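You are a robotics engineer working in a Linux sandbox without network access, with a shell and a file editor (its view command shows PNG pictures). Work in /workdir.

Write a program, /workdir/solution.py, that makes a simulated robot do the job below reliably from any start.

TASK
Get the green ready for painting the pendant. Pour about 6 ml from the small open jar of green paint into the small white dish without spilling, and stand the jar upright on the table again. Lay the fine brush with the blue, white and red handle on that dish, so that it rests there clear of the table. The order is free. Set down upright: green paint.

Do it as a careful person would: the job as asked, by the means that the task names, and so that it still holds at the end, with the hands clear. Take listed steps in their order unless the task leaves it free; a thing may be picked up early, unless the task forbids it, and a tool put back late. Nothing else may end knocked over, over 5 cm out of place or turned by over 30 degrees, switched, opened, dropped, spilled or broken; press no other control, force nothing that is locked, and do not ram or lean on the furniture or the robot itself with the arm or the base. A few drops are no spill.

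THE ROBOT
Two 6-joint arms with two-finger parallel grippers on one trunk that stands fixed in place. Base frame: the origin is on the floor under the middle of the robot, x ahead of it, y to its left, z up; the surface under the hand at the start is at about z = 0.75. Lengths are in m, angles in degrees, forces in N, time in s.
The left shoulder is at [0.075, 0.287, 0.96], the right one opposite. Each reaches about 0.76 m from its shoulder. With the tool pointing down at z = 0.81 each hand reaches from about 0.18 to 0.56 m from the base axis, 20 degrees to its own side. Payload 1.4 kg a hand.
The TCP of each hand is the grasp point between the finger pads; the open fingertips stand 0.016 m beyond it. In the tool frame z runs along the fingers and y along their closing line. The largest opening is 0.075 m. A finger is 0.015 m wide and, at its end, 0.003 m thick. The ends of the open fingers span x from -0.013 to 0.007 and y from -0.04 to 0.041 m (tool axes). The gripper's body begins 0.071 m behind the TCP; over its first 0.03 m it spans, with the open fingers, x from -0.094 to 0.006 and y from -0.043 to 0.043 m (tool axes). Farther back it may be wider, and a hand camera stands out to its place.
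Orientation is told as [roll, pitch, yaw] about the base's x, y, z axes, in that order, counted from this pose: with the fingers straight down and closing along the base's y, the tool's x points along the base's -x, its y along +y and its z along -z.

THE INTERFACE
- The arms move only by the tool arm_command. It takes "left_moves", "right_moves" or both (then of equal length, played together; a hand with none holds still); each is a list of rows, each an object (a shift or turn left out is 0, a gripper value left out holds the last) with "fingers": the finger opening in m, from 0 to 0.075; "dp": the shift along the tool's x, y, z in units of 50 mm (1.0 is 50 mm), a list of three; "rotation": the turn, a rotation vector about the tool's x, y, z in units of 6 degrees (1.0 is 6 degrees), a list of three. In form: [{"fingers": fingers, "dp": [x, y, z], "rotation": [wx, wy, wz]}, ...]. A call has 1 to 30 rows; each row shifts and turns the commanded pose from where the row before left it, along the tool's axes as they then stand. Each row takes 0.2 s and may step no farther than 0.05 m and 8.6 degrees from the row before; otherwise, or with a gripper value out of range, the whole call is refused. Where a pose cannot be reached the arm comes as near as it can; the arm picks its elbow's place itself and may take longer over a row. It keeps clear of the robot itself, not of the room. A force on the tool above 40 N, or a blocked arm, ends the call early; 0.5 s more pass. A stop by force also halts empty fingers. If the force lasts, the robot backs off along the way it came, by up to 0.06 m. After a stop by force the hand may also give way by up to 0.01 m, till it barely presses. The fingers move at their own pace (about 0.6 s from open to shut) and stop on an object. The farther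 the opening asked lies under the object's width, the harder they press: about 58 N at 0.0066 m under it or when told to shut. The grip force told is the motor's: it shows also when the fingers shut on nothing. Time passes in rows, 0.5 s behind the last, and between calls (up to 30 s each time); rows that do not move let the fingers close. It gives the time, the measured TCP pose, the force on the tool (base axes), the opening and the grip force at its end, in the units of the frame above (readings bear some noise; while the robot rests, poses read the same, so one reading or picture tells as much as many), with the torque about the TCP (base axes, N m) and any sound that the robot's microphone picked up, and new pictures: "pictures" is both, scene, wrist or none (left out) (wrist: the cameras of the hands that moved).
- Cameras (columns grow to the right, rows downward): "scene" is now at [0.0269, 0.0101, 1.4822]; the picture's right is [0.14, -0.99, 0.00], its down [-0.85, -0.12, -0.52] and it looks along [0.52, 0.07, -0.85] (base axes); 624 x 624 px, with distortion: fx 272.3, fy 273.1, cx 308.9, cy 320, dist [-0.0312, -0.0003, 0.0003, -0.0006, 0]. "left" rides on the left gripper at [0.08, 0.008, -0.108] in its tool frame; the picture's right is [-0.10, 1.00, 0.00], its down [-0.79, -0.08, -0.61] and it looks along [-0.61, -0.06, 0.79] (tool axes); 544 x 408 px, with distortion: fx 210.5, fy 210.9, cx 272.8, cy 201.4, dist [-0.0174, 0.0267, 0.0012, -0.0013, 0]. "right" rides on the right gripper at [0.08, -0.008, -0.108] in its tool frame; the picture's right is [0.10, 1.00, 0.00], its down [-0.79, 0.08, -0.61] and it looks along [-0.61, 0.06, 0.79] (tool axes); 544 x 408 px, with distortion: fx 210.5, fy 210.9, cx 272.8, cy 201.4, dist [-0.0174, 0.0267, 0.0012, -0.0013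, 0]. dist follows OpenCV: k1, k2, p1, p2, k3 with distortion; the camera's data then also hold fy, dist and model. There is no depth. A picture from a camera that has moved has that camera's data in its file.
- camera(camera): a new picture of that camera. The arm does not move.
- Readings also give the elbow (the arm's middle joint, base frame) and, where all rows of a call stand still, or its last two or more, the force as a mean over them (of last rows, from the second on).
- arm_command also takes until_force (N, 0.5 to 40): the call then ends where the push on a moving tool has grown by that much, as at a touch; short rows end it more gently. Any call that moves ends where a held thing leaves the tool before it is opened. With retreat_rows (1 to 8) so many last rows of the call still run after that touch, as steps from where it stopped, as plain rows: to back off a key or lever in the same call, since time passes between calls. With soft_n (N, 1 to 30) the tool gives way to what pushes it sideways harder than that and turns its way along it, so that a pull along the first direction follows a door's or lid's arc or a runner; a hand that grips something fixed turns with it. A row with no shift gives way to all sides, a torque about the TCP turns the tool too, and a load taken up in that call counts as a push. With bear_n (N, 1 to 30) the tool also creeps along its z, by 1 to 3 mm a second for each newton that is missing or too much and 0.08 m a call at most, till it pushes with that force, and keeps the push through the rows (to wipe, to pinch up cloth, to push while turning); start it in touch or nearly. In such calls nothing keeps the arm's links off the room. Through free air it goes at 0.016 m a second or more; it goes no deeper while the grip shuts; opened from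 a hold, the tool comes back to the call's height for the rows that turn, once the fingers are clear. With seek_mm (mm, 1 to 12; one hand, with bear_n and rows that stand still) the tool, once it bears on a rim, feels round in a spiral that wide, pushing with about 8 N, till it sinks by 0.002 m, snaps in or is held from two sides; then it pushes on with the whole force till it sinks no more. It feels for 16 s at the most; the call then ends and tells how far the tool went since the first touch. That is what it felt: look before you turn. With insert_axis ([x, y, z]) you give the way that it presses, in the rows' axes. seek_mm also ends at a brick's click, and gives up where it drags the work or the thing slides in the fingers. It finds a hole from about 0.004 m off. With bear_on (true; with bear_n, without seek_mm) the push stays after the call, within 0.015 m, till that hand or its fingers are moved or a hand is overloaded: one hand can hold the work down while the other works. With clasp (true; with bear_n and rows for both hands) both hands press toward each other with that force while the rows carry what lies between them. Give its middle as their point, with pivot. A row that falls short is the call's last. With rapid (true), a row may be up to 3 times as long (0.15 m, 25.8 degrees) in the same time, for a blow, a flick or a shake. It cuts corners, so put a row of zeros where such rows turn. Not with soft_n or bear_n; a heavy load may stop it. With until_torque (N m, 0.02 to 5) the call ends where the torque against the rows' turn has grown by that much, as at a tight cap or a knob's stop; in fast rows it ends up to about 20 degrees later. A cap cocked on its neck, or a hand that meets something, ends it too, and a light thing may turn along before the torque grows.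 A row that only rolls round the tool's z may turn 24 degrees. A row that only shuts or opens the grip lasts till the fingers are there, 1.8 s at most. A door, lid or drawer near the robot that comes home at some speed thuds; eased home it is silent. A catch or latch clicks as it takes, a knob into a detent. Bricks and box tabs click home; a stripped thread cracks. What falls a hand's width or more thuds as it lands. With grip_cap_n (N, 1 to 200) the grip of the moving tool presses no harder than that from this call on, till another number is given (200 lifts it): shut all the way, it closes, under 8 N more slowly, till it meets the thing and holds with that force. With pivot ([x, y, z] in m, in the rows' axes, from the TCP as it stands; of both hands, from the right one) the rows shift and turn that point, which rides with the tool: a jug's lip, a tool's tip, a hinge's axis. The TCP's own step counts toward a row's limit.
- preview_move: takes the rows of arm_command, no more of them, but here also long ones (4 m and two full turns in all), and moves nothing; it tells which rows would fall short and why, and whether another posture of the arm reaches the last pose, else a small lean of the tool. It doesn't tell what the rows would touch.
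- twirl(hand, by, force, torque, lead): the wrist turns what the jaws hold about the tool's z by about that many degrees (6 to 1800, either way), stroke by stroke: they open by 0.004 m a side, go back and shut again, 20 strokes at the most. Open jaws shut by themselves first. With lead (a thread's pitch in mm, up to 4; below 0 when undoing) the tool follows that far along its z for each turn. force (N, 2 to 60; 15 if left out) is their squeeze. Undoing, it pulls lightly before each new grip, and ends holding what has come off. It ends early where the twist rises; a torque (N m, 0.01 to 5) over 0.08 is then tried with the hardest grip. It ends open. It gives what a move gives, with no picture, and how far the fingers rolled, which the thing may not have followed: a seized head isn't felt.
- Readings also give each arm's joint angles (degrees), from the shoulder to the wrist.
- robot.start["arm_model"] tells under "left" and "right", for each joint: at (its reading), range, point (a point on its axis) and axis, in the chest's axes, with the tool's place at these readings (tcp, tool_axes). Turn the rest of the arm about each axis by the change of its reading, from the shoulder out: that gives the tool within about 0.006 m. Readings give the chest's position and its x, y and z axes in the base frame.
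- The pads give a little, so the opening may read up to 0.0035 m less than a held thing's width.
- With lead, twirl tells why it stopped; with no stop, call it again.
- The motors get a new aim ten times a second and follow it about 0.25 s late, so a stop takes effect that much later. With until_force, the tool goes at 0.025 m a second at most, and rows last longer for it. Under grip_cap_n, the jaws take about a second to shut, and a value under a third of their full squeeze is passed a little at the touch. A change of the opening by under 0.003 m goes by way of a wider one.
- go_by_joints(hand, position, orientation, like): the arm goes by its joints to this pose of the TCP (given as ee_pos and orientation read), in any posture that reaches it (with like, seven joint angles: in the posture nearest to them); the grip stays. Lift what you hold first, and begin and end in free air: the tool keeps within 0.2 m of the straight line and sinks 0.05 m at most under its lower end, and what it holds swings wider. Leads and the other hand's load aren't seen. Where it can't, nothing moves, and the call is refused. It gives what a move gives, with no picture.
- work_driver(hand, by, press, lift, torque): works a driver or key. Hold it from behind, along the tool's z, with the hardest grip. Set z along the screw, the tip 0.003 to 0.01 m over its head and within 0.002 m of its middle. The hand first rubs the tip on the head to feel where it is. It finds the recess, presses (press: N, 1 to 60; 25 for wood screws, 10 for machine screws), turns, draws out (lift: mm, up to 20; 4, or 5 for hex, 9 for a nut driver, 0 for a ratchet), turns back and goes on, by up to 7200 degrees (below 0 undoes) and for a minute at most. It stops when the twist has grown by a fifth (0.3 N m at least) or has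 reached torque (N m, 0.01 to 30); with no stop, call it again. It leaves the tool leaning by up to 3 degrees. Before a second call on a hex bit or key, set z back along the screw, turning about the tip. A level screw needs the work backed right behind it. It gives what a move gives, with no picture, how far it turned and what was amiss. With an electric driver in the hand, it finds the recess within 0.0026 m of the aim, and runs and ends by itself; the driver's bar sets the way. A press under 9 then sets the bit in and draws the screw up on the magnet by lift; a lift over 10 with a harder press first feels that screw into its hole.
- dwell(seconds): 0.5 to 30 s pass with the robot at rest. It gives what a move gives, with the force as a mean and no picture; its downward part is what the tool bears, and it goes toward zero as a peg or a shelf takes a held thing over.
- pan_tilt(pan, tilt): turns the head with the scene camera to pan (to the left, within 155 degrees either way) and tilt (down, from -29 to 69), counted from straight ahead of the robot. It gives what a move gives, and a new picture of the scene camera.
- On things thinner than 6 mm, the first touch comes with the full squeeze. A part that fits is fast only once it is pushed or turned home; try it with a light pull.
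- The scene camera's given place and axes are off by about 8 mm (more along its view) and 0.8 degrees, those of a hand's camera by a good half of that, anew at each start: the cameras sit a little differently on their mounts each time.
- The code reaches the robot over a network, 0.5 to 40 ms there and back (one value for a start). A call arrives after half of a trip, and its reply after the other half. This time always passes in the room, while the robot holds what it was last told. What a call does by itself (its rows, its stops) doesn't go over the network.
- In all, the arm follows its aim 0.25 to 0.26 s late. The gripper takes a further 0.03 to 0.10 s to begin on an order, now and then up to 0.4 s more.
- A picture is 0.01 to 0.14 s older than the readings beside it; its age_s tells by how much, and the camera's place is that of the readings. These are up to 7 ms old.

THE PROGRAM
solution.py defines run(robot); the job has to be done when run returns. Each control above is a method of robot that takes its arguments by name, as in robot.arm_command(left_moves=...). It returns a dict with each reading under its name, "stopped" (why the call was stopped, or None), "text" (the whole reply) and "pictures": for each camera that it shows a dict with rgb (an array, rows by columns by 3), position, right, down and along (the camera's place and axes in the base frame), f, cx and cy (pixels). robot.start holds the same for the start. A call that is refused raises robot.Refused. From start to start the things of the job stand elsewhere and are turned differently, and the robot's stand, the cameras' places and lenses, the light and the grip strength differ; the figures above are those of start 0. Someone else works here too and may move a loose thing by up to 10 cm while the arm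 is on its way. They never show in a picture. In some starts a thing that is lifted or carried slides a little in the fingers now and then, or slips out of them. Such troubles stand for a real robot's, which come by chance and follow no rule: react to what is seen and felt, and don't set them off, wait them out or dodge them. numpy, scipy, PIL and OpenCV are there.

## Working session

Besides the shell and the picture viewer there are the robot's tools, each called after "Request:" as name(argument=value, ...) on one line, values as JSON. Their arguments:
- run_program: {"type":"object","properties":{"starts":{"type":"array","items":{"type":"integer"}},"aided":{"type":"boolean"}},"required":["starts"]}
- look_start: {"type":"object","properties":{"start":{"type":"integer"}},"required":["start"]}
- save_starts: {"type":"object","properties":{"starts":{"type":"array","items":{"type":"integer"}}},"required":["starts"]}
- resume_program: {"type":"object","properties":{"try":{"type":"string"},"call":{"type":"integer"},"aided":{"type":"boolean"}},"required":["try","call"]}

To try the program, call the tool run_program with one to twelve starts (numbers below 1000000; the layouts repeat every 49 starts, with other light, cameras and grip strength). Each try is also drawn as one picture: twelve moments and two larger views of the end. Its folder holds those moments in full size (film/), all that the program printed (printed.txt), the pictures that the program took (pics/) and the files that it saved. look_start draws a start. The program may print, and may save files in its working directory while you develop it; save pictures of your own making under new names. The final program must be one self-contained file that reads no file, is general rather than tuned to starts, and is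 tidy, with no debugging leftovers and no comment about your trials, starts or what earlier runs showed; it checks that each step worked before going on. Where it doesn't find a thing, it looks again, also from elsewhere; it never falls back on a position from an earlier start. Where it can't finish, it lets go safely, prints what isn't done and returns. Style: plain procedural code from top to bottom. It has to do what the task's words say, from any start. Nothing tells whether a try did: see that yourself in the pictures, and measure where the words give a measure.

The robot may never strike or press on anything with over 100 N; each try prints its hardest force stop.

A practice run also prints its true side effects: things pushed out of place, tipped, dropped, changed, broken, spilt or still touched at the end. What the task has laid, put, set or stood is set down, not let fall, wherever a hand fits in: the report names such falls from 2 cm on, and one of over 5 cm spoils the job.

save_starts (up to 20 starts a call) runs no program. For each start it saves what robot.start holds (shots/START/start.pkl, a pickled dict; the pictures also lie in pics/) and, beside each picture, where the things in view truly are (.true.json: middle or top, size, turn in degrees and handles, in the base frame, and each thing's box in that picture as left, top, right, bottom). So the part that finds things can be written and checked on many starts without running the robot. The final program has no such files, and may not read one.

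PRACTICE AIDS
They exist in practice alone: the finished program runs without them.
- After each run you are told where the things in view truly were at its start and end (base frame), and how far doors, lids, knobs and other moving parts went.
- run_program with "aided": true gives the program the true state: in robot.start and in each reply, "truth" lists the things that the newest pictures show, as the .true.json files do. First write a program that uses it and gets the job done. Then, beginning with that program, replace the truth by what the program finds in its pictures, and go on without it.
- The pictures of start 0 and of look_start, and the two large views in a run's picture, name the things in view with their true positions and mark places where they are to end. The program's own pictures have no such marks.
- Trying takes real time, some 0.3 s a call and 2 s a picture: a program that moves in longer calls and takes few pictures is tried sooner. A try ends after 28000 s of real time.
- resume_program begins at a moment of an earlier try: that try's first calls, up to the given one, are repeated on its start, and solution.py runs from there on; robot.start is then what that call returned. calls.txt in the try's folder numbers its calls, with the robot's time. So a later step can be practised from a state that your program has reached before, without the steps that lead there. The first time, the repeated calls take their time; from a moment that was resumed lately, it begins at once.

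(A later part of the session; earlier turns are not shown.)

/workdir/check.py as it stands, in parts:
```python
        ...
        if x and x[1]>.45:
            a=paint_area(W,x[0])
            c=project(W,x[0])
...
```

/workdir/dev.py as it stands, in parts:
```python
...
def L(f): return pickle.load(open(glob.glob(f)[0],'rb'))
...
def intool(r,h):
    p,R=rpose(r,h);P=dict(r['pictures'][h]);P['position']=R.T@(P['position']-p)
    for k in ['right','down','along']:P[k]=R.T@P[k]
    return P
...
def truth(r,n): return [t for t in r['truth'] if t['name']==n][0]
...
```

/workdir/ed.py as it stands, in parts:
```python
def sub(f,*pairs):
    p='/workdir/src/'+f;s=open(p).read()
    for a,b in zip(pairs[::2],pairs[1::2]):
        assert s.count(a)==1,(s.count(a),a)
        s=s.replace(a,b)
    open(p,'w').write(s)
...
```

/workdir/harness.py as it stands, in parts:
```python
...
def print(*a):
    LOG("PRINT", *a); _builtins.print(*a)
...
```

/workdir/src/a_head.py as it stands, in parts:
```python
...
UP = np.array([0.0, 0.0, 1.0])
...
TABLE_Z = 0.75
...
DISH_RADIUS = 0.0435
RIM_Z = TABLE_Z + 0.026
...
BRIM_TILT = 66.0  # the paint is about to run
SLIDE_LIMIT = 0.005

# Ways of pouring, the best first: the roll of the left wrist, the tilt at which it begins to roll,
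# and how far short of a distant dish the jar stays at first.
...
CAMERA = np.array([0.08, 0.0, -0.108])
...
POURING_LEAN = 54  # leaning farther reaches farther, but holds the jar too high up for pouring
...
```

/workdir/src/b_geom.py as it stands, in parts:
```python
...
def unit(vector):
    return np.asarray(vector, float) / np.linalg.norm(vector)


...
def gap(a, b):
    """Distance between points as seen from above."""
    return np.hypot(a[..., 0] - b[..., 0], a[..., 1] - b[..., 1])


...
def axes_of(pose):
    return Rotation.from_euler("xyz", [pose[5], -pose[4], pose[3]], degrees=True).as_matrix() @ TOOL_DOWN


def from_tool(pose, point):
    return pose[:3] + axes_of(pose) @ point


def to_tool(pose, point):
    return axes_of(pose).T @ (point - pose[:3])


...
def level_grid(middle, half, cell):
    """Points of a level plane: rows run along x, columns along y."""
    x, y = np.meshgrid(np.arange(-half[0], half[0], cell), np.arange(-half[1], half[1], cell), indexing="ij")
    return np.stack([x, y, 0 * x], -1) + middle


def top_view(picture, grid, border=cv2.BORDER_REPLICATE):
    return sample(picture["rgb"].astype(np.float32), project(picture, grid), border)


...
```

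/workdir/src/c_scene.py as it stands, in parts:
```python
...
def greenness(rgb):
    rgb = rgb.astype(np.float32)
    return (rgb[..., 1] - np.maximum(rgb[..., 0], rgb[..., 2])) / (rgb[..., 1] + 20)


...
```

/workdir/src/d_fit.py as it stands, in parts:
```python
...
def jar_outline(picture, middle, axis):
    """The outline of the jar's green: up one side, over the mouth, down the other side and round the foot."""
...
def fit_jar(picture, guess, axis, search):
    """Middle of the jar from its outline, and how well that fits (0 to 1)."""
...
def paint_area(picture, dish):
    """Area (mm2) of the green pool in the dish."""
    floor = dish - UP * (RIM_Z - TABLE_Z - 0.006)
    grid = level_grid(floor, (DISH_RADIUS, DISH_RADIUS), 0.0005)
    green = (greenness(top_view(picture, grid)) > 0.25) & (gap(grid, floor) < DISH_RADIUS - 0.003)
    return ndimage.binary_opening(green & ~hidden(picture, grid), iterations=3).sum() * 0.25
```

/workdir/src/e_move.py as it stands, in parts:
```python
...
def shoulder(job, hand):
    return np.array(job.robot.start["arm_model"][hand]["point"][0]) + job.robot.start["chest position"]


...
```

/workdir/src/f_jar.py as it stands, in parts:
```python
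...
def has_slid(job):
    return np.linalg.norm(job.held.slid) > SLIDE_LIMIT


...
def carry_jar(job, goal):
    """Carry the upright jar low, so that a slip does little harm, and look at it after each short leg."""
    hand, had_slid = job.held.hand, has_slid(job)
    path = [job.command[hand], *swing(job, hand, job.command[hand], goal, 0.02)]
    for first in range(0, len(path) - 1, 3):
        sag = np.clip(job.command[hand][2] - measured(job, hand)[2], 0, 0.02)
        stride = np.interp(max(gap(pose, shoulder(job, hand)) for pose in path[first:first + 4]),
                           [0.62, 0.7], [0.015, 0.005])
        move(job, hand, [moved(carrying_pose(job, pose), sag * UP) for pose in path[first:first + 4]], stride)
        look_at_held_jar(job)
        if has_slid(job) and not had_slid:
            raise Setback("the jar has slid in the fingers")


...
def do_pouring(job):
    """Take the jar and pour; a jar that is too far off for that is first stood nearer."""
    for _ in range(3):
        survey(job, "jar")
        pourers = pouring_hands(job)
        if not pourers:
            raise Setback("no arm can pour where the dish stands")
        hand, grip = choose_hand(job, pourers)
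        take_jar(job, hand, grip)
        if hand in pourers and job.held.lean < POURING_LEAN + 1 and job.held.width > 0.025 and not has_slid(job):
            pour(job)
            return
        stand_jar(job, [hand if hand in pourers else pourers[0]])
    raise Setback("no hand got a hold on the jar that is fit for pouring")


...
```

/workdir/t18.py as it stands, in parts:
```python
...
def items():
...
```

View /workdir/pics/m1.png

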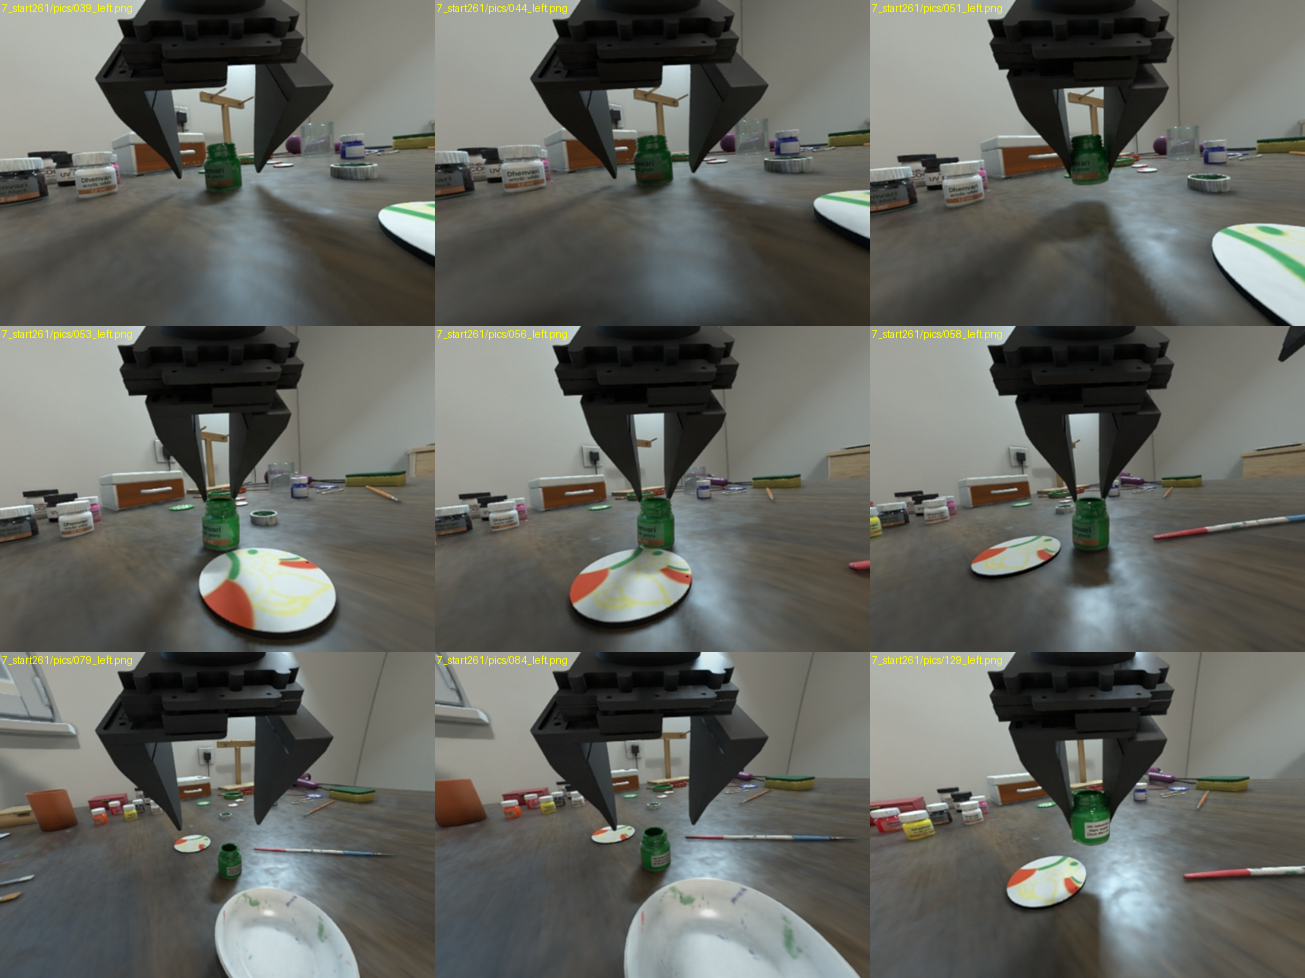

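View /workdir/pics/m.png

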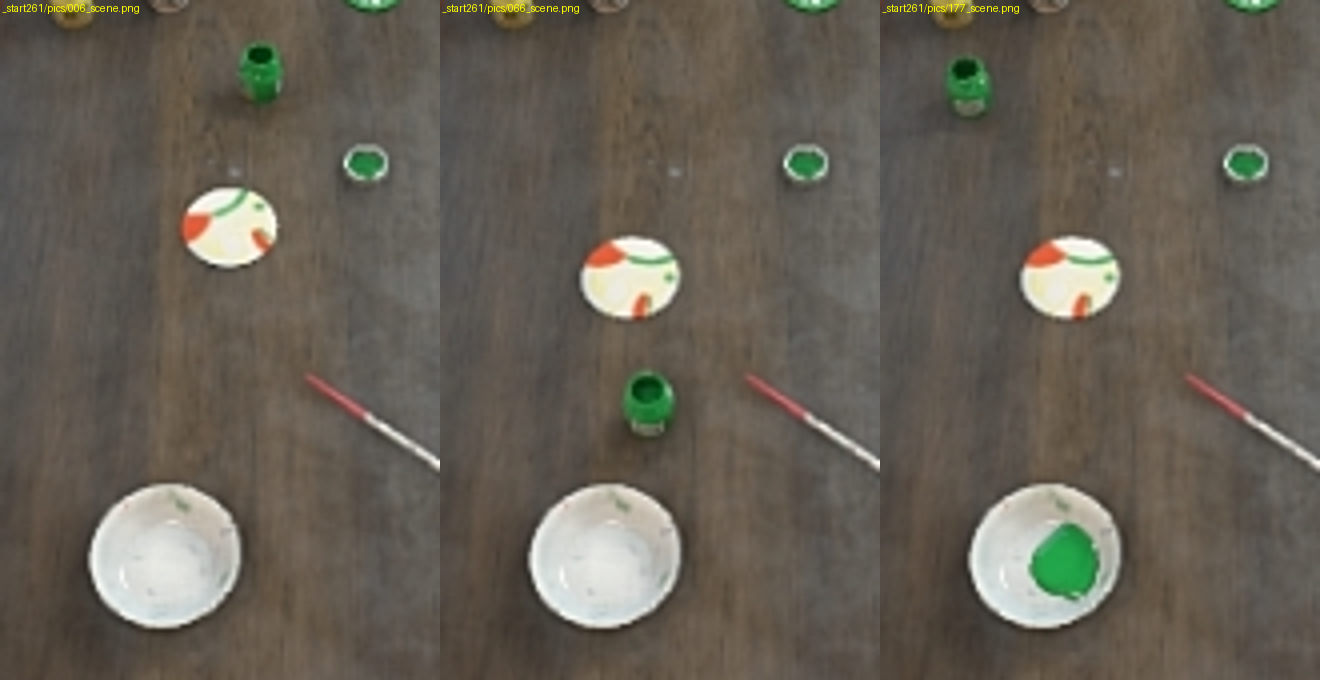

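```bash
cd /workdir && cat dev.py ed.py build.py; ls exp src; cat src/z_* 2>/dev/null | head -120; cat summ.sh
```

```text
import json,pickle,sys,time,glob
DEBUG={}
def LOG(*a):pass
def TRUTH(n):pass
for _f in sorted(glob.glob('/workdir/src/[a-y]_*.py')): exec(compile(open(_f).read(),_f,'exec'))
np.set_printoptions(precision=1,suppress=True,linewidth=170)
def L(f): return pickle.load(open(glob.glob(f)[0],'rb'))
def rpose(r,h):
    return np.array(r[h+'_ee_pos']),Rotation.from_euler('xyz',r[h+'_orientation'],degrees=True).as_matrix()@TOOL_DOWN
def intool(r,h):
    p,R=rpose(r,h);P=dict(r['pictures'][h]);P['position']=R.T@(P['position']-p)
    for k in ['right','down','along']:P[k]=R.T@P[k]
    return P
def rays(P,uv):
    x=cv2.undistortPoints(np.array(uv,float).reshape(-1,1,2),np.array([[P['f'],0,P['cx']],[0,P['fy'],P['cy']],[0,0,1]]),P['dist'])[:,0]
    return np.c_[x,np.ones(len(x))]@np.array([P['right'],P['down'],P['along']])
def tile(ims,cols,name='/workdir/pics/m.png'):
    h=max(i.shape[0] for i in ims);w=max(i.shape[1] for i in ims)
    W=np.zeros((h*((len(ims)+cols-1)//cols),w*cols,3),np.uint8)
    for i,im in enumerate(ims):W[(i//cols)*h:(i//cols)*h+im.shape[0],(i%cols)*w:(i%cols)*w+im.shape[1]]=im
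    cv2.imwrite(name,W[...,::-1])
import re
def cases(runs,key):
    """(name, calibrated picture, pose, reply, logged vector, log line) for each log line starting with key"""
    for d in sorted(glob.glob('/workdir/runs/'+runs)):
        sh={};n=None
        for l in open(d+'/log.txt'):
            m=re.match(r'camera (\w+) \[(.*?)\]',l)
            if m: sh[m[1]]=np.array(m[2].split(),float)
            m=re.match(r'\s+#(\d+) t=\S+ ([lr])P',l)
            if m: n=int(m[1]);h={'l':'left','r':'right'}[m[2]]
            if l.startswith(key):
                r=L(f'{d}/c{n:03d}_{h}.pkl');P=dict(r['pictures'][h]);o=r[h+'_orientation'];pose=np.array([*r[h+'_ee_pos'],o[2],-o[1],o[0]])
                P['position']=P['position']+axes_of(pose)@sh[h];r['hand']=h
                m=re.search(r'\[([-\d.e ]+)\]',l)
                yield d.split('/')[-1].replace('_start','_')+'#%d'%n,P,pose,r,m and np.array(m[1].split(),float),l
def truth(r,n): return [t for t in r['truth'] if t['name']==n][0]
def crop_outline(P,out,name,half=45,sc=3):
    c=out.mean(0).round().astype(int);im=cv2.getRectSubPix(P['rgb'],(2*half+1,2*half+1),tuple(map(float,c)))
    im=cv2.resize(np.clip(im*1.4,0,255).astype(np.uint8),None,fx=sc,fy=sc,interpolation=cv2.INTER_CUBIC)
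    cv2.polylines(im,[np.round(((out-c+half+.5)*sc-.5)*16).astype(np.int32)],True,(255,0,0),1,cv2.LINE_AA,4)
    im=im[::-1,::-1].copy();cv2.putText(im,name,(2,12),0,0.45,(255,255,0));return im
def sub(f,*pairs):
    p='/workdir/src/'+f;s=open(p).read()
    for a,b in zip(pairs[::2],pairs[1::2]):
        assert s.count(a)==1,(s.count(a),a)
        s=s.replace(a,b)
    open(p,'w').write(s)
def func(f,name,new):
    import re
    p='/workdir/src/'+f;s=open(p).read()
    m=re.search(r'^def '+name+r'\(.*?(?=\n\n\n|\n?\Z)',s,re.S|re.M);assert m,name
    open(p,'w').write(s[:m.start()]+new.strip('\n')+s[m.end():] if new else s[:m.start()].rstrip('\n')+s[m.end():])
"""build.py [dev|final] [extra.py]: concatenates src/ into solution.py"""
import sys,glob,re
s=''.join(open(f).read() for f in sorted(glob.glob('/workdir/src/[a-y]_*.py')))
if sys.argv[1]=='dev':
    for f in sys.argv[2:]: s+='\n'+open(f).read()
    s+=open('/workdir/harness.py').read()
else:
    s=''.join(l for l in s.splitlines(True) if not re.match(r'\s*(LOG\(|DEBUG\[)',l))
    assert 'LOG' not in s and 'DEBUG' not in s and 'TRUTH' not in s
compile(s,'solution.py','exec')
open('/workdir/solution.py','w').write(s);print(len(s.splitlines()),'lines')
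exp:
base.py
blind.py
e1.py
e2.py
p1.py
p2.py
p3.py
p4.py
p5.py
p6.py
p7.py
p9.py

src:
a_head.py
b_geom.py
c_scene.py
d_fit.py
e_move.py
f_jar.py
g_brush.py
h_run.py
for d in $(ls -d runs/$1_start* | sort -V); do echo "== $d"; grep -h "^GRIP\|^STAND\|^BRIM\|^POUR\|^AREA [1-9]\|^LAID\|^PRINT\|!!\|^END" $d/log.txt | sed 's/ \[[^]]*\] \[[^]]*\] F .*!!/ !!/; s/ hand out of reach, approached as far as the arm can//' | cut -c1-${2:-130}; done
```

```bash
cd /workdir
cp -r src old/src8; cat harness.py; sed -n '/^def look_at_held_jar/,/^def carrying_pose/p' src/f_jar.py; grep -h "^held\|^HELD" runs/04[4-9]*/log.txt runs/05*/log.txt | head -20; python check.py 057
```

```text
# ======== development harness ========
import pickle as _pickle, builtins as _builtins, time as _time
DEBUG = {}
_S = {"n": 0, "truth": {}, "t0": _time.time()}
def _fmt(v):
    if isinstance(v, (float, np.floating)): return "%.4g" % v
    if isinstance(v, (np.ndarray, list, tuple)): return "[" + " ".join(_fmt(round(float(x), 4)) if isinstance(x, (float, int, np.number)) else _fmt(x) for x in v) + "]"
    return str(v)
def LOG(*a):
    with open("log.txt", "a") as f: f.write(" ".join(_fmt(x) for x in a) + "\n")
def print(*a):
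    LOG("PRINT", *a); _builtins.print(*a)
def TRUTH(name):
    t = _S["truth"].get(name)
    return t and [t["centre"], t.get("yaw"), t.get("tilt")]
class _Wrap:
    def __init__(s, robot): s.r = robot; s.start = robot.start; s.Refused = robot.Refused; s.last = robot.start
    def __getattr__(s, name):
        def call(**kw):
            r = getattr(s.r, name)(**kw); _S["n"] += 1
            for t in r.get("truth") or []: _S["truth"][t["name"]] = t
            if "left_ee_pos" in r: s.last = r
            if name == "arm_command":
                h = "left" if "left_moves" in kw else "right"
                ex = [l for l in r["text"].split("\n") if not l.startswith(("left_", "right_", "chest", "head", "clock", "stops so")) and "joints allow" not in l]
                LOG("   #%d t=%.1f" % (_S["n"], r["clock"]), h[0] + ("P" if r.get("pictures") else ""), len(kw[h + "_moves"]), r[h + "_ee_pos"], r[h + "_orientation"], "F", r[h + "_ft_force"], "w", r[h + "_width"], r[h + "_grasp_force"], *(["!!"] + ex if ex else []))
            if name == "preview_move": LOG("      pv", list(kw)[0][0], r["text"][:150])
            if r.get("pictures"):
                keep = {k: v for k, v in s.last.items() if k not in ("pictures", "arm_model")}
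                keep.update(pictures=r["pictures"], truth=r.get("truth"))
                _pickle.dump(keep, open("c%03d_%s.pkl" % (_S["n"], list(r["pictures"])[0]), "wb"))
                if name != "arm_command": LOG("   #%d picture" % _S["n"], list(r["pictures"])[0])
            return r
        return call
_run = run
def run(robot):
    w = _Wrap(robot)
    try: _run(w)
    except Exception:
        import traceback; print(traceback.format_exc()[-900:])
    LOG("END calls", _S["n"], "clock", w.last["clock"], "real", _time.time() - _S["t0"])
def look_at_held_jar(job):
    """Measure where the jar sits in the fingers, and how far it has slid."""
    held = job.held
    picture = hand_picture(job, held.hand)
    pose = measured(job, held.hand)
    jar, quality = fit_jar(picture, from_tool(pose, held.middle), axes_of(pose) @ held.axis, 0.018)
    if quality > 0.45:
        shift, sight = to_tool(pose, jar) - held.middle, unit(held.middle - CAMERA)
        held.slid += shift - sight * (shift @ sight)
        held.middle += shift
    LOG("held jar", to_tool(pose, jar), quality, np.linalg.norm(held.slid), "truth", TRUTH("green paint jar"))
    blank(picture["clear"], jar_outline(picture, from_tool(pose, held.middle), axes_of(pose) @ held.axis))
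    return picture


def has_slid(job):
    return np.linalg.norm(job.held.slid) > SLIDE_LIMIT


def carrying_pose(job, pose):
held jar [0.0026 -0.0004 0.0044] 0.4955 0.0004298 truth [[0.632 -0.029 0.783] -36 1]
held jar [0.002 -0.0006 0.0055] 0.5205 0.0005758 truth [[0.566 -0.022 0.799] -36 1]
held jar [0.0022 -0.0008 0.0055] 0.5496 0.0007934 truth [[0.502 -0.014 0.797] -36 1]
held jar [0.0023 -0.0004 0.0051] 0.5883 0.0003591 truth [[0.442 0 0.812] -36 1]
held jar [0.0031 -0.0007 0.0044] 0.6032 0.000728 truth [[0.384 0.019 0.812] -36 1]
held jar [0.0046 -0.0002 0.0032] 0.5965 0.0008073 truth [[0.327 0.043 0.813] -35 1]
held jar [-0.0027 -0.0026 0.0151] 0.4821 0.002997 truth [[0.263 0.148 0.841] 74 49]
held jar [0.0019 -0.0005 0.0063] 0.5814 0.0007583 truth [[0.238 0.095 0.829] 87 65]
held jar [0.0034 -0.0004 0.0045] 0.4734 0.0007647 truth [[0.259 0.139 0.844] 73 50]
held jar [0.0016 -0.001 0.0001] 0.5958 0.001038 truth [[0.621 0.193 0.788] -102 1]
held jar [0.0189 0.0004 0.0175] 0.8037 0.02385 truth [[0.584 0.144 0.77] -109 1]
held jar [0.019 0.0001 0.0173] 0.6952 0.02388 truth [[0.637 0.146 0.804] -107 1]
held jar [0.031 0.0052 -0.0127] 0.4248 0 truth [[0.64 0.148 0.769] -108 2]
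held jar [0.0204 0.0002 0.0196] 0.742 0.02144 truth [[0.592 0.103 0.772] -116 3]
held jar [0.0043 0.0001 0.0058] 0.5974 0.000242 truth [[0.6 0.082 0.787] -128 1]
held jar [0.0053 0.0004 0.0044] 0.6971 0.0003967 truth [[0.542 0.058 0.811] -121 2]
held jar [0.0038 0.0004 0.0071] 0.6198 0.0004422 truth [[0.485 0.033 0.811] -113 1]
held jar [0.0071 0.0002 0.0036] 0.7501 0.0009567 truth [[0.43 0.006 0.817] -104 2]
held jar [0.0045 0.0003 0.0047] 0.6968 0.0007361 truth [[0.375 -0.023 0.815] -96 2]
held jar [0.0049 0.0002 0.005] 0.7189 0.0002413 truth [[0.358 -0.033 0.814] -93 2]
257 564.0 /064_left.png | dwells 2
259 1450.25 /084_left.png | dwells 2
261 1631.25 /122_left.png | dwells 2
263 1470.0 /098_left.png | dwells 2
265 1396.25 /098_left.png | dwells 2
267 1301.75 /088_left.png | dwells 2
269 1375.25 /169_left.png | dwells 2
271 1377.75 /094_left.png | dwells 2
273 1372.5 /113_left.png | dwells 2
277 1771.75 075_right.png | dwells 2
281 1431.0 /076_left.png | dwells 2
285 1216.25 /086_left.png | dwells 2
```

View /workdir/pics/m.png

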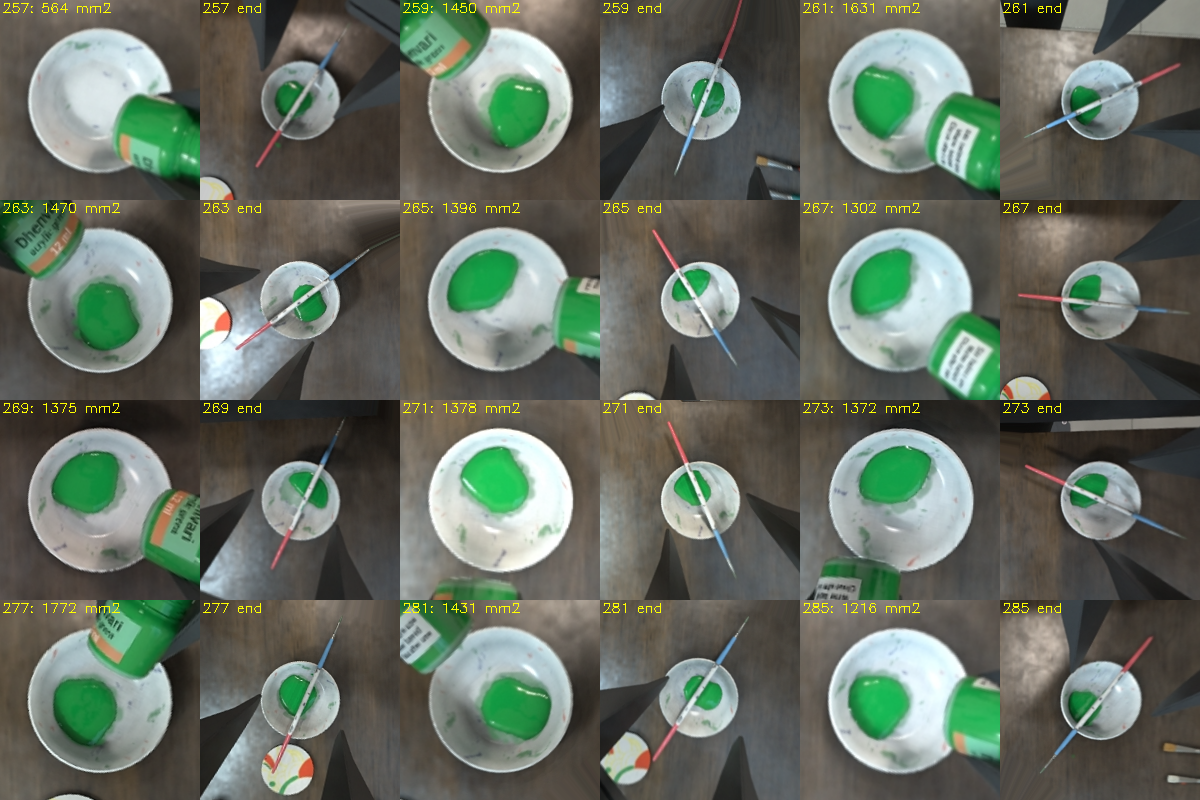

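```bash
cd /workdir && cat > t40.py <<'EOF'
"""all logged looks at the held jar: first fit, a second fit lower down, the width, and the true slide"""
from dev import *
from multiprocessing import Pool
def one(d):
    out=[];sh={};n=None;held=None;lastpose={}
    for l in open(d+'/log.txt'):
        m=re.match(r'camera (\w+) \[(.*?)\]',l)
        if m: sh[m[1]]=np.array(m[2].split(),float)
        m=re.match(r'\s+#(\d+) t=\S+ ([lr])(P?) \d+ \[(.*?)\] \[(.*?)\] F .* w (\S+)',l)
        if m:
            h={'l':'left','r':'right'}[m[2]];o=np.array(m[5].split(),float)
            lastpose=np.array([*np.array(m[4].split(),float),o[2],-o[1],o[0]]);w=float(m[6])
            if m[3]: n=int(m[1])
        if l.startswith('GRIP'): held=dict(axis=axes_of(lastpose).T@UP,w=w,middle=None,t0=None)
        if l.startswith('held jar') and held:
            r=L(f'{d}/c{n:03d}_{h}.pkl');P=dict(r['pictures'][h]);pose=lastpose
            P['position']=P['position']+axes_of(pose)@sh[h]
            v=np.array(re.search(r'\[([-\d.e ]+)\]',l)[1].split(),float);q=float(l.split(']')[1].split()[0])
            if held['middle'] is None: held['middle']=v if np.linalg.norm(v)<.015 else np.array([.003,0,.004])
            ax=axes_of(pose)@held['axis'];g=from_tool(pose,held['middle'])
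            j2,q2=fit_jar(P,g-0.025*UP,ax,0.018)
            s=unit(held['middle']-CAMERA);lat=lambda x:np.linalg.norm(x-s*(x@s))*1000
            try:
                t=to_tool(pose,np.array(truth(r,'green paint jar')['centre']))
            except Exception: t=None
            ts=-1 if t is None or held['t0'] is None else np.linalg.norm(t-held['t0'])*1000
            if t is not None: held['t0']=t
            out.append((d.split('/')[-1],n,np.degrees(np.arccos(ax[2])),q,lat(v-held['middle']),q2,lat(to_tool(pose,j2)-held['middle']),(w-held['w'])*1000,ts))
            if q>.45: held['middle']=v
    return out
ds=[d for d in sorted(glob.glob('runs/0[345]*_start*')) if int(d[5:8])>=36 and glob.glob(d+'/log.txt')]
with Pool(8) as p: R=sum(p.map(one,ds),[])
pickle.dump(R,open('t40.pkl','wb'));print(len(ds),len(R))
for x in R:
    if x[3]<.45 or x[4]>4 or abs(x[7])>1 or (x[5]>x[3] and x[6]>5): print('%s #%d tilt %3.0f | q %.2f shift %4.1f | q2 %.2f shift %4.1f | dw %5.1f | true %4.1f'%x)
EOF
nproc; time python t40.py 2>&1 | tail -90
```

```text
2
037_start76 #238 tilt   0 | q 0.71 shift  1.4 | q2 0.71 shift  1.4 | dw  -3.8 | true  4.2
038_start101 #95 tilt   1 | q 0.42 shift  0.3 | q2 0.42 shift  0.4 | dw  -0.1 | true  1.2
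039_start104 #56 tilt   1 | q 0.42 shift  0.0 | q2 0.42 shift  0.1 | dw   0.0 | true -1.0
039_start106 #58 tilt   1 | q 0.59 shift 17.8 | q2 0.59 shift 17.9 | dw   0.0 | true -1.0
039_start119 #70 tilt   1 | q 0.43 shift  0.0 | q2 0.44 shift  0.0 | dw   0.0 | true -1.0
039_start129 #57 tilt   0 | q 0.72 shift 21.2 | q2 0.65 shift 21.4 | dw  -5.1 | true 21.2
039_start129 #60 tilt   1 | q 0.66 shift  0.5 | q2 0.72 shift  0.4 | dw  -5.1 | true  2.1
044_start146 #52 tilt   1 | q 0.80 shift 24.3 | q2 0.69 shift 24.3 | dw  -5.1 | true 25.6
044_start146 #55 tilt   1 | q 0.70 shift  0.3 | q2 0.75 shift  0.3 | dw  -5.1 | true  3.2
044_start146 #117 tilt   1 | q 0.42 shift 14.6 | q2 0.68 shift 23.6 | dw  -4.7 | true -1.0
044_start146 #119 tilt   1 | q 0.74 shift 23.2 | q2 0.71 shift 23.2 | dw  -4.7 | true  0.2
044_start155 #56 tilt   1 | q 0.55 shift 18.5 | q2 0.55 shift 18.6 | dw   0.0 | true -1.0
044_start42 #57 tilt   0 | q 0.45 shift  0.0 | q2 0.44 shift  0.1 | dw   0.0 | true -1.0
044_start42 #85 tilt  49 | q 0.75 shift  1.2 | q2 0.74 shift  1.2 | dw  -1.0 | true 33.0
044_start42 #88 tilt  65 | q 0.74 shift  0.4 | q2 0.74 shift  0.4 | dw  -1.0 | true  4.7
044_start42 #95 tilt  49 | q 0.76 shift  0.7 | q2 0.76 shift  0.7 | dw  -1.2 | true  4.6
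044_start42 #99 tilt   1 | q 0.57 shift  0.7 | q2 0.59 shift  0.7 | dw  -1.2 | true 31.6
044_start42 #101 tilt   1 | q 0.56 shift  0.1 | q2 0.57 shift  1.6 | dw  -1.2 | true  3.9
044_start42 #103 tilt   1 | q 0.61 shift  1.6 | q2 0.62 shift  1.6 | dw  -1.2 | true  4.0
044_start42 #105 tilt   1 | q 0.60 shift  0.3 | q2 0.62 shift  0.3 | dw  -1.2 | true  1.3
044_start42 #117 tilt   1 | q 0.51 shift  0.2 | q2 0.53 shift  0.2 | dw  -1.2 | true  3.0
044_start42 #119 tilt   1 | q 0.49 shift  0.2 | q2 0.50 shift  0.2 | dw  -1.2 | true  2.1
044_start42 #121 tilt   1 | q 0.51 shift  0.4 | q2 0.51 shift  0.3 | dw  -1.2 | true  0.3
044_start42 #134 tilt   1 | q 0.55 shift  0.4 | q2 0.54 shift  0.4 | dw  -1.2 | true  3.3
044_start42 #136 tilt   1 | q 0.58 shift  0.3 | q2 0.55 shift  0.2 | dw  -1.2 | true  1.7
044_start91 #76 tilt   1 | q 0.40 shift  0.5 | q2 0.41 shift  0.6 | dw   0.0 | true  3.6
044_start91 #78 tilt   1 | q 0.39 shift  1.6 | q2 0.40 shift  1.8 | dw   0.0 | true  4.5
044_start91 #80 tilt   2 | q 0.44 shift  1.9 | q2 0.45 shift  2.0 | dw   0.0 | true  3.7
044_start91 #118 tilt   2 | q 0.44 shift  0.7 | q2 0.44 shift  0.8 | dw   0.0 | true  2.6
044_start91 #120 tilt   2 | q 0.39 shift  1.2 | q2 0.39 shift  0.6 | dw   0.0 | true  2.9
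044_start91 #131 tilt   2 | q 0.41 shift  2.3 | q2 0.40 shift  2.5 | dw   0.0 | true  3.1
046_start105 #60 tilt   0 | q 0.62 shift  0.0 | q2 0.63 shift  0.1 | dw  -2.0 | true -1.0
046_start140 #63 tilt   1 | q 0.44 shift  0.5 | q2 0.45 shift  0.6 | dw  -0.5 | true  4.1
046_start140 #90 tilt   2 | q 0.45 shift  0.3 | q2 0.45 shift  0.4 | dw  -0.6 | true  3.1
046_start168 #70 tilt   1 | q 0.45 shift  0.4 | q2 0.46 shift  0.4 | dw   0.0 | true  2.2
048_start238 #182 tilt   1 | q 0.42 shift  0.0 | q2 0.42 shift  0.1 | dw   0.0 | true -1.0
048_start238 #196 tilt   1 | q 0.45 shift  0.3 | q2 0.44 shift  0.3 | dw  -0.1 | true  3.3
048_start238 #198 tilt   1 | q 0.43 shift  0.5 | q2 0.43 shift  0.6 | dw  -0.1 | true  3.4
048_start238 #200 tilt   1 | q 0.45 shift  0.6 | q2 0.45 shift  0.6 | dw  -0.1 | true  4.0
048_start238 #223 tilt   1 | q 0.44 shift  0.4 | q2 0.44 shift  0.5 | dw  -0.1 | true  4.1
048_start238 #241 tilt   0 | q 0.45 shift  0.5 | q2 0.44 shift  0.4 | dw  -0.1 | true  1.5
049_start189 #64 tilt   0 | q 0.44 shift  0.0 | q2 0.44 shift  0.1 | dw   0.0 | true  3.3
049_start189 #66 tilt   1 | q 0.42 shift  0.4 | q2 0.42 shift  0.4 | dw   0.0 | true  2.8
049_start189 #74 tilt   2 | q 0.44 shift  0.3 | q2 0.44 shift  0.3 | dw   0.0 | true  3.1
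049_start189 #76 tilt   2 | q 0.40 shift  0.8 | q2 0.40 shift  0.8 | dw   0.0 | true  3.8
049_start189 #78 tilt   2 | q 0.39 shift  0.8 | q2 0.39 shift  0.8 | dw   0.0 | true  4.2
049_start189 #80 tilt   2 | q 0.41 shift  1.5 | q2 0.41 shift  1.3 | dw   0.0 | true  4.2
049_start189 #101 tilt   3 | q 0.41 shift  0.5 | q2 0.41 shift  0.7 | dw   0.0 | true 29.5
049_start189 #103 tilt   2 | q 0.38 shift  0.6 | q2 0.38 shift  0.7 | dw   0.0 | true  3.4
049_start189 #105 tilt   2 | q 0.38 shift  0.8 | q2 0.38 shift  0.7 | dw   0.0 | true  3.8
049_start189 #107 tilt   2 | q 0.43 shift  0.6 | q2 0.42 shift  0.6 | dw   0.0 | true  3.6
049_start189 #113 tilt   1 | q 0.43 shift  0.4 | q2 0.29 shift  4.7 | dw   0.0 | true  3.6
049_start189 #115 tilt   0 | q 0.45 shift  0.3 | q2 0.45 shift  0.3 | dw   0.0 | true  2.9
049_start189 #117 tilt   1 | q 0.40 shift  0.6 | q2 0.40 shift  0.6 | dw   0.0 | true  3.3
049_start189 #119 tilt   1 | q 0.45 shift  0.4 | q2 0.45 shift  0.4 | dw   0.0 | true  3.5
049_start287 #63 tilt   1 | q 0.44 shift  1.0 | q2 0.46 shift  2.6 | dw  -0.2 | true  2.7
049_start287 #65 tilt   1 | q 0.41 shift  2.3 | q2 0.40 shift  1.3 | dw  -0.2 | true  1.9
049_start287 #67 tilt   1 | q 0.41 shift  1.4 | q2 0.41 shift  1.4 | dw  -0.2 | true  2.5
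049_start287 #77 tilt   1 | q 0.45 shift  0.0 | q2 0.46 shift  0.0 | dw  -0.2 | true  3.0
049_start287 #79 tilt   1 | q 0.44 shift  0.1 | q2 0.46 shift  0.1 | dw  -0.2 | true  3.4
049_start287 #104 tilt   1 | q 0.44 shift  1.4 | q2 0.45 shift  1.4 | dw  -0.6 | true  3.7
049_start287 #112 tilt   0 | q 0.45 shift  0.7 | q2 0.44 shift  0.9 | dw  -0.7 | true  2.7
049_start287 #114 tilt   0 | q 0.43 shift  0.3 | q2 0.43 shift  0.6 | dw  -0.7 | true  2.4
049_start91 #64 tilt   1 | q 0.44 shift  0.0 | q2 0.44 shift  0.0 | dw  -0.3 | true  3.0
049_start91 #70 tilt   1 | q 0.43 shift  0.8 | q2 0.43 shift  0.7 | dw  -0.3 | true  3.3
049_start91 #78 tilt   1 | q 0.45 shift  0.1 | q2 0.45 shift  0.1 | dw  -0.2 | true  3.0
049_start91 #122 tilt   0 | q 0.43 shift  0.5 | q2 0.43 shift  0.5 | dw  -0.3 | true  3.5
050_start140 #55 tilt   1 | q 0.40 shift  1.9 | q2 0.32 shift  7.4 | dw  -0.1 | true  2.6
050_start140 #103 tilt   0 | q 0.43 shift  0.4 | q2 0.43 shift  0.4 | dw  -1.0 | true  3.0
050_start140 #109 tilt   0 | q 0.58 shift  0.6 | q2 0.58 shift  0.7 | dw  -1.2 | true  0.4
050_start238 #60 tilt   0 | q 0.45 shift  0.0 | q2 0.45 shift  0.1 | dw   0.0 | true -1.0
050_start238 #62 tilt   0 | q 0.44 shift  0.2 | q2 0.44 shift  0.2 | dw   0.0 | true  3.5
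050_start238 #74 tilt   1 | q 0.45 shift  1.0 | q2 0.46 shift  1.0 | dw   0.0 | true  4.4
050_start238 #76 tilt   1 | q 0.45 shift  0.6 | q2 0.45 shift  0.5 | dw   0.0 | true  4.1
050_start238 #104 tilt   1 | q 0.44 shift  0.8 | q2 0.45 shift  0.7 | dw  -0.5 | true  3.5
050_start238 #112 tilt   1 | q 0.45 shift  1.0 | q2 0.45 shift  0.9 | dw  -0.5 | true  3.1
050_start238 #116 tilt   0 | q 0.45 shift  0.5 | q2 0.45 shift  0.4 | dw  -0.5 | true  2.6
050_start56 #102 tilt   0 | q 0.43 shift  0.4 | q2 0.43 shift  0.4 | dw   0.0 | true  8.7
050_start66 #73 tilt   1 | q 0.70 shift  0.5 | q2 0.76 shift  0.6 | dw  -1.0 | true  0.9
050_start66 #79 tilt  49 | q 0.62 shift  1.0 | q2 0.58 shift  1.0 | dw  -1.0 | true 23.3
050_start66 #82 tilt  65 | q 0.64 shift  0.3 | q2 0.64 shift  0.1 | dw  -1.0 | true  3.3
050_start66 #90 tilt  49 | q 0.57 shift  1.1 | q2 0.54 shift  1.0 | dw  -1.1 | true  4.3
050_start66 #93 tilt   1 | q 0.73 shift  1.0 | q2 0.77 shift  1.0 | dw  -1.1 | true 22.2
050_start66 #95 tilt   1 | q 0.71 shift  0.6 | q2 0.75 shift  0.8 | dw  -1.1 | true  1.2
050_start66 #97 tilt   1 | q 0.70 shift  0.4 | q2 0.42 shift  4.6 | dw  -1.1 | true  1.1
050_start66 #99 tilt   1 | q 0.63 shift  1.3 | q2 0.65 shift  1.2 | dw  -1.1 | true  0.8
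050_start66 #101 tilt   1 | q 0.60 shift  1.2 | q2 0.62 shift  1.2 | dw  -1.1 | true  0.6
050_start77 #66 tilt   1 | q 0.43 shift  0.0 | q2 0.43 shift  0.0 | dw   0.0 | true -1.0
055_start230 #75 tilt   0 | q 0.43 shift  1.4 | q2 0.42 shift  1.5 | dw   0.0 | true 13.8
055_start243 #45 tilt   1 | q 0.49 shift 12.1 | q2 0.50 shift 11.9 | dw   0.0 | true -1.0
real	4m10.259s
user	8m7.838s
sys	0m1.836s
```

```bash
cd /workdir && cat > e1.py <<'EOF'
from ed import *
sub('f_jar.py',
'''    jar, quality = fit_jar(picture, from_tool(pose, held.middle), axes_of(pose) @ held.axis, 0.018)
    if quality > 0.45:
''','''    expected, axis = from_tool(pose, held.middle), axes_of(pose) @ held.axis
    jar, quality = fit_jar(picture, expected, axis, 0.018)
    if quality < 0.45:  # it may hang by its neck
        jar, quality = fit_jar(picture, expected - 0.025 * axis, axis, 0.018)
    if quality > 0.35:
''',
'''jar_outline(picture, from_tool(pose, held.middle), axes_of(pose) @ held.axis))''','''jar_outline(picture, from_tool(pose, held.middle), axis))''',
'''    return np.linalg.norm(job.held.slid) > SLIDE_LIMIT
''','''    """Whether the jar was seen to slide, or the fingers have closed from its body on to its neck."""
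    held = job.held
    return np.linalg.norm(held.slid) > SLIDE_LIMIT or job.reading[held.hand + "_width"] < NECK_WIDTH < held.width
''',
'''    if hand in pourers and job.held.lean < POURING_LEAN + 1 and job.held.width > 0.025 and not has_slid(job):''',
'''    if hand in pourers and job.held.lean < POURING_LEAN + 1 and job.held.width > NECK_WIDTH and not has_slid(job):''',
'''goal, 0.02)]
    for first in range(0, len(path) - 1, 3):
''','''goal, 0.03)]
    for leg in zip(path, path[1:]):
''',
'''        stride = np.interp(max(gap(pose, shoulder(job, hand)) for pose in path[first:first + 4]),
                           [0.62, 0.7], [0.015, 0.005])
''','''        stride = np.interp(max(gap(pose, shoulder(job, hand)) for pose in leg), [0.62, 0.7], [0.015, 0.005])
''',
'''for pose in path[first:first + 4]], stride)''','''for pose in leg], stride)''')
sub('a_head.py','''SLIDE_LIMIT = 0.005
''','''SLIDE_LIMIT = 0.005
NECK_WIDTH = 0.025  # a narrower grip is on the jar's neck
''')
EOF
python e1.py && cat > t41.py <<'EOF'
from dev import *
R=pickle.load(open('t40.pkl','rb'));print(len(R),'looks')
new=lambda x:(x[3],x[4]) if x[3]>=.45 else (x[5],x[6])
print('flagged now but not before:')
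for x in R:
    q,s=new(x)
    if q>.35 and s>3 and not (x[3]>.45 and x[4]>3): print('  %s #%d tilt %3.0f | q %.2f shift %4.1f | q2 %.2f shift %4.1f | dw %5.1f | true %4.1f'%x)
print('unjudged looks before',sum(x[3]<=.45 for x in R),'now',sum(new(x)[0]<=.35 for x in R))
def P(f):
    d={k:(np.array(v) if isinstance(v,list) else v) for k,v in json.load(open(f[:-4]+'.json')).items()}
    d['rgb']=cv2.imread(f)[...,::-1].copy();return d
T=intool(L('shots/0/start.pkl'),'left');C=np.array([T['right'],T['down'],T['along']])
np.set_printoptions(precision=4)
mid=np.array([.003,0,.004])
for n in ('051','053','056'):
    W=P(f'runs/057_start261/pics/{n}_left.png');A=np.array([W['right'],W['down'],W['along']]).T@C;p=W['position']-A@T['position']
    f=[fit_jar(W,p+A@mid-d*UP,UP,.018) for d in (0,.025)]
    print(n,[(A.T@(j-p)-mid,round(q,2)) for j,q in f])
    if n=='051': mid=A.T@(f[0][0]-p)
EOF
python t41.py
python - <<'EOF'
s=open('/workdir/check.py').read()
s=s.replace("ims=[]\n","""def pool_area(W,dish):
    floor=dish-UP*(RIM_Z-TABLE_Z-.006);g=level_grid(floor,(.06,.06),.0005)
    m=ndimage.binary_opening(greenness(top_view(W,g))>.25,iterations=3);lab,n=ndimage.label(m);r=gap(g,floor)
    return sum((lab==i).sum()*.25 for i in range(1,n+1) if r[lab==i].max()<DISH_RADIUS+.002 and r[lab==i].min()<.015)
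ims=[]
""").replace("a=paint_area(W,x[0])","a=pool_area(W,x[0])")
open('/workdir/check.py','w').write(s)
EOF
python check.py 057; python build.py dev
```

```text
1016 looks
flagged now but not before:
  044_start146 #117 tilt   1 | q 0.42 shift 14.6 | q2 0.68 shift 23.6 | dw  -4.7 | true -1.0
unjudged looks before 58 now 2
051 [(array([-0.0085, -0.0027, -0.0061]), np.float64(0.5)), (array([ 0.0356, -0.0047,  0.0257]), np.float64(0.07))]
053 [(array([0.0152, 0.0001, 0.0194]), np.float64(0.37)), (array([ 0.0211, -0.0002,  0.0258]), np.float64(0.51))]
056 [(array([0.0212, 0.0004, 0.0248]), np.float64(0.61)), (array([0.0212, 0.0002, 0.0248]), np.float64(0.54))]
257 1286.75 /078_left.png | dwells 2
259 1440.5 /084_left.png | dwells 2
261 1378.25 /122_left.png | dwells 2
263 1470.0 /098_left.png | dwells 2
265 1396.25 /098_left.png | dwells 2
267 1301.75 /088_left.png | dwells 2
269 1375.25 /169_left.png | dwells 2
271 1377.75 /094_left.png | dwells 2
273 1372.5 /113_left.png | dwells 2
277 1461.25 075_right.png | dwells 2
281 1431.0 /076_left.png | dwells 2
285 1216.25 /086_left.png | dwells 2
1262 lines
```

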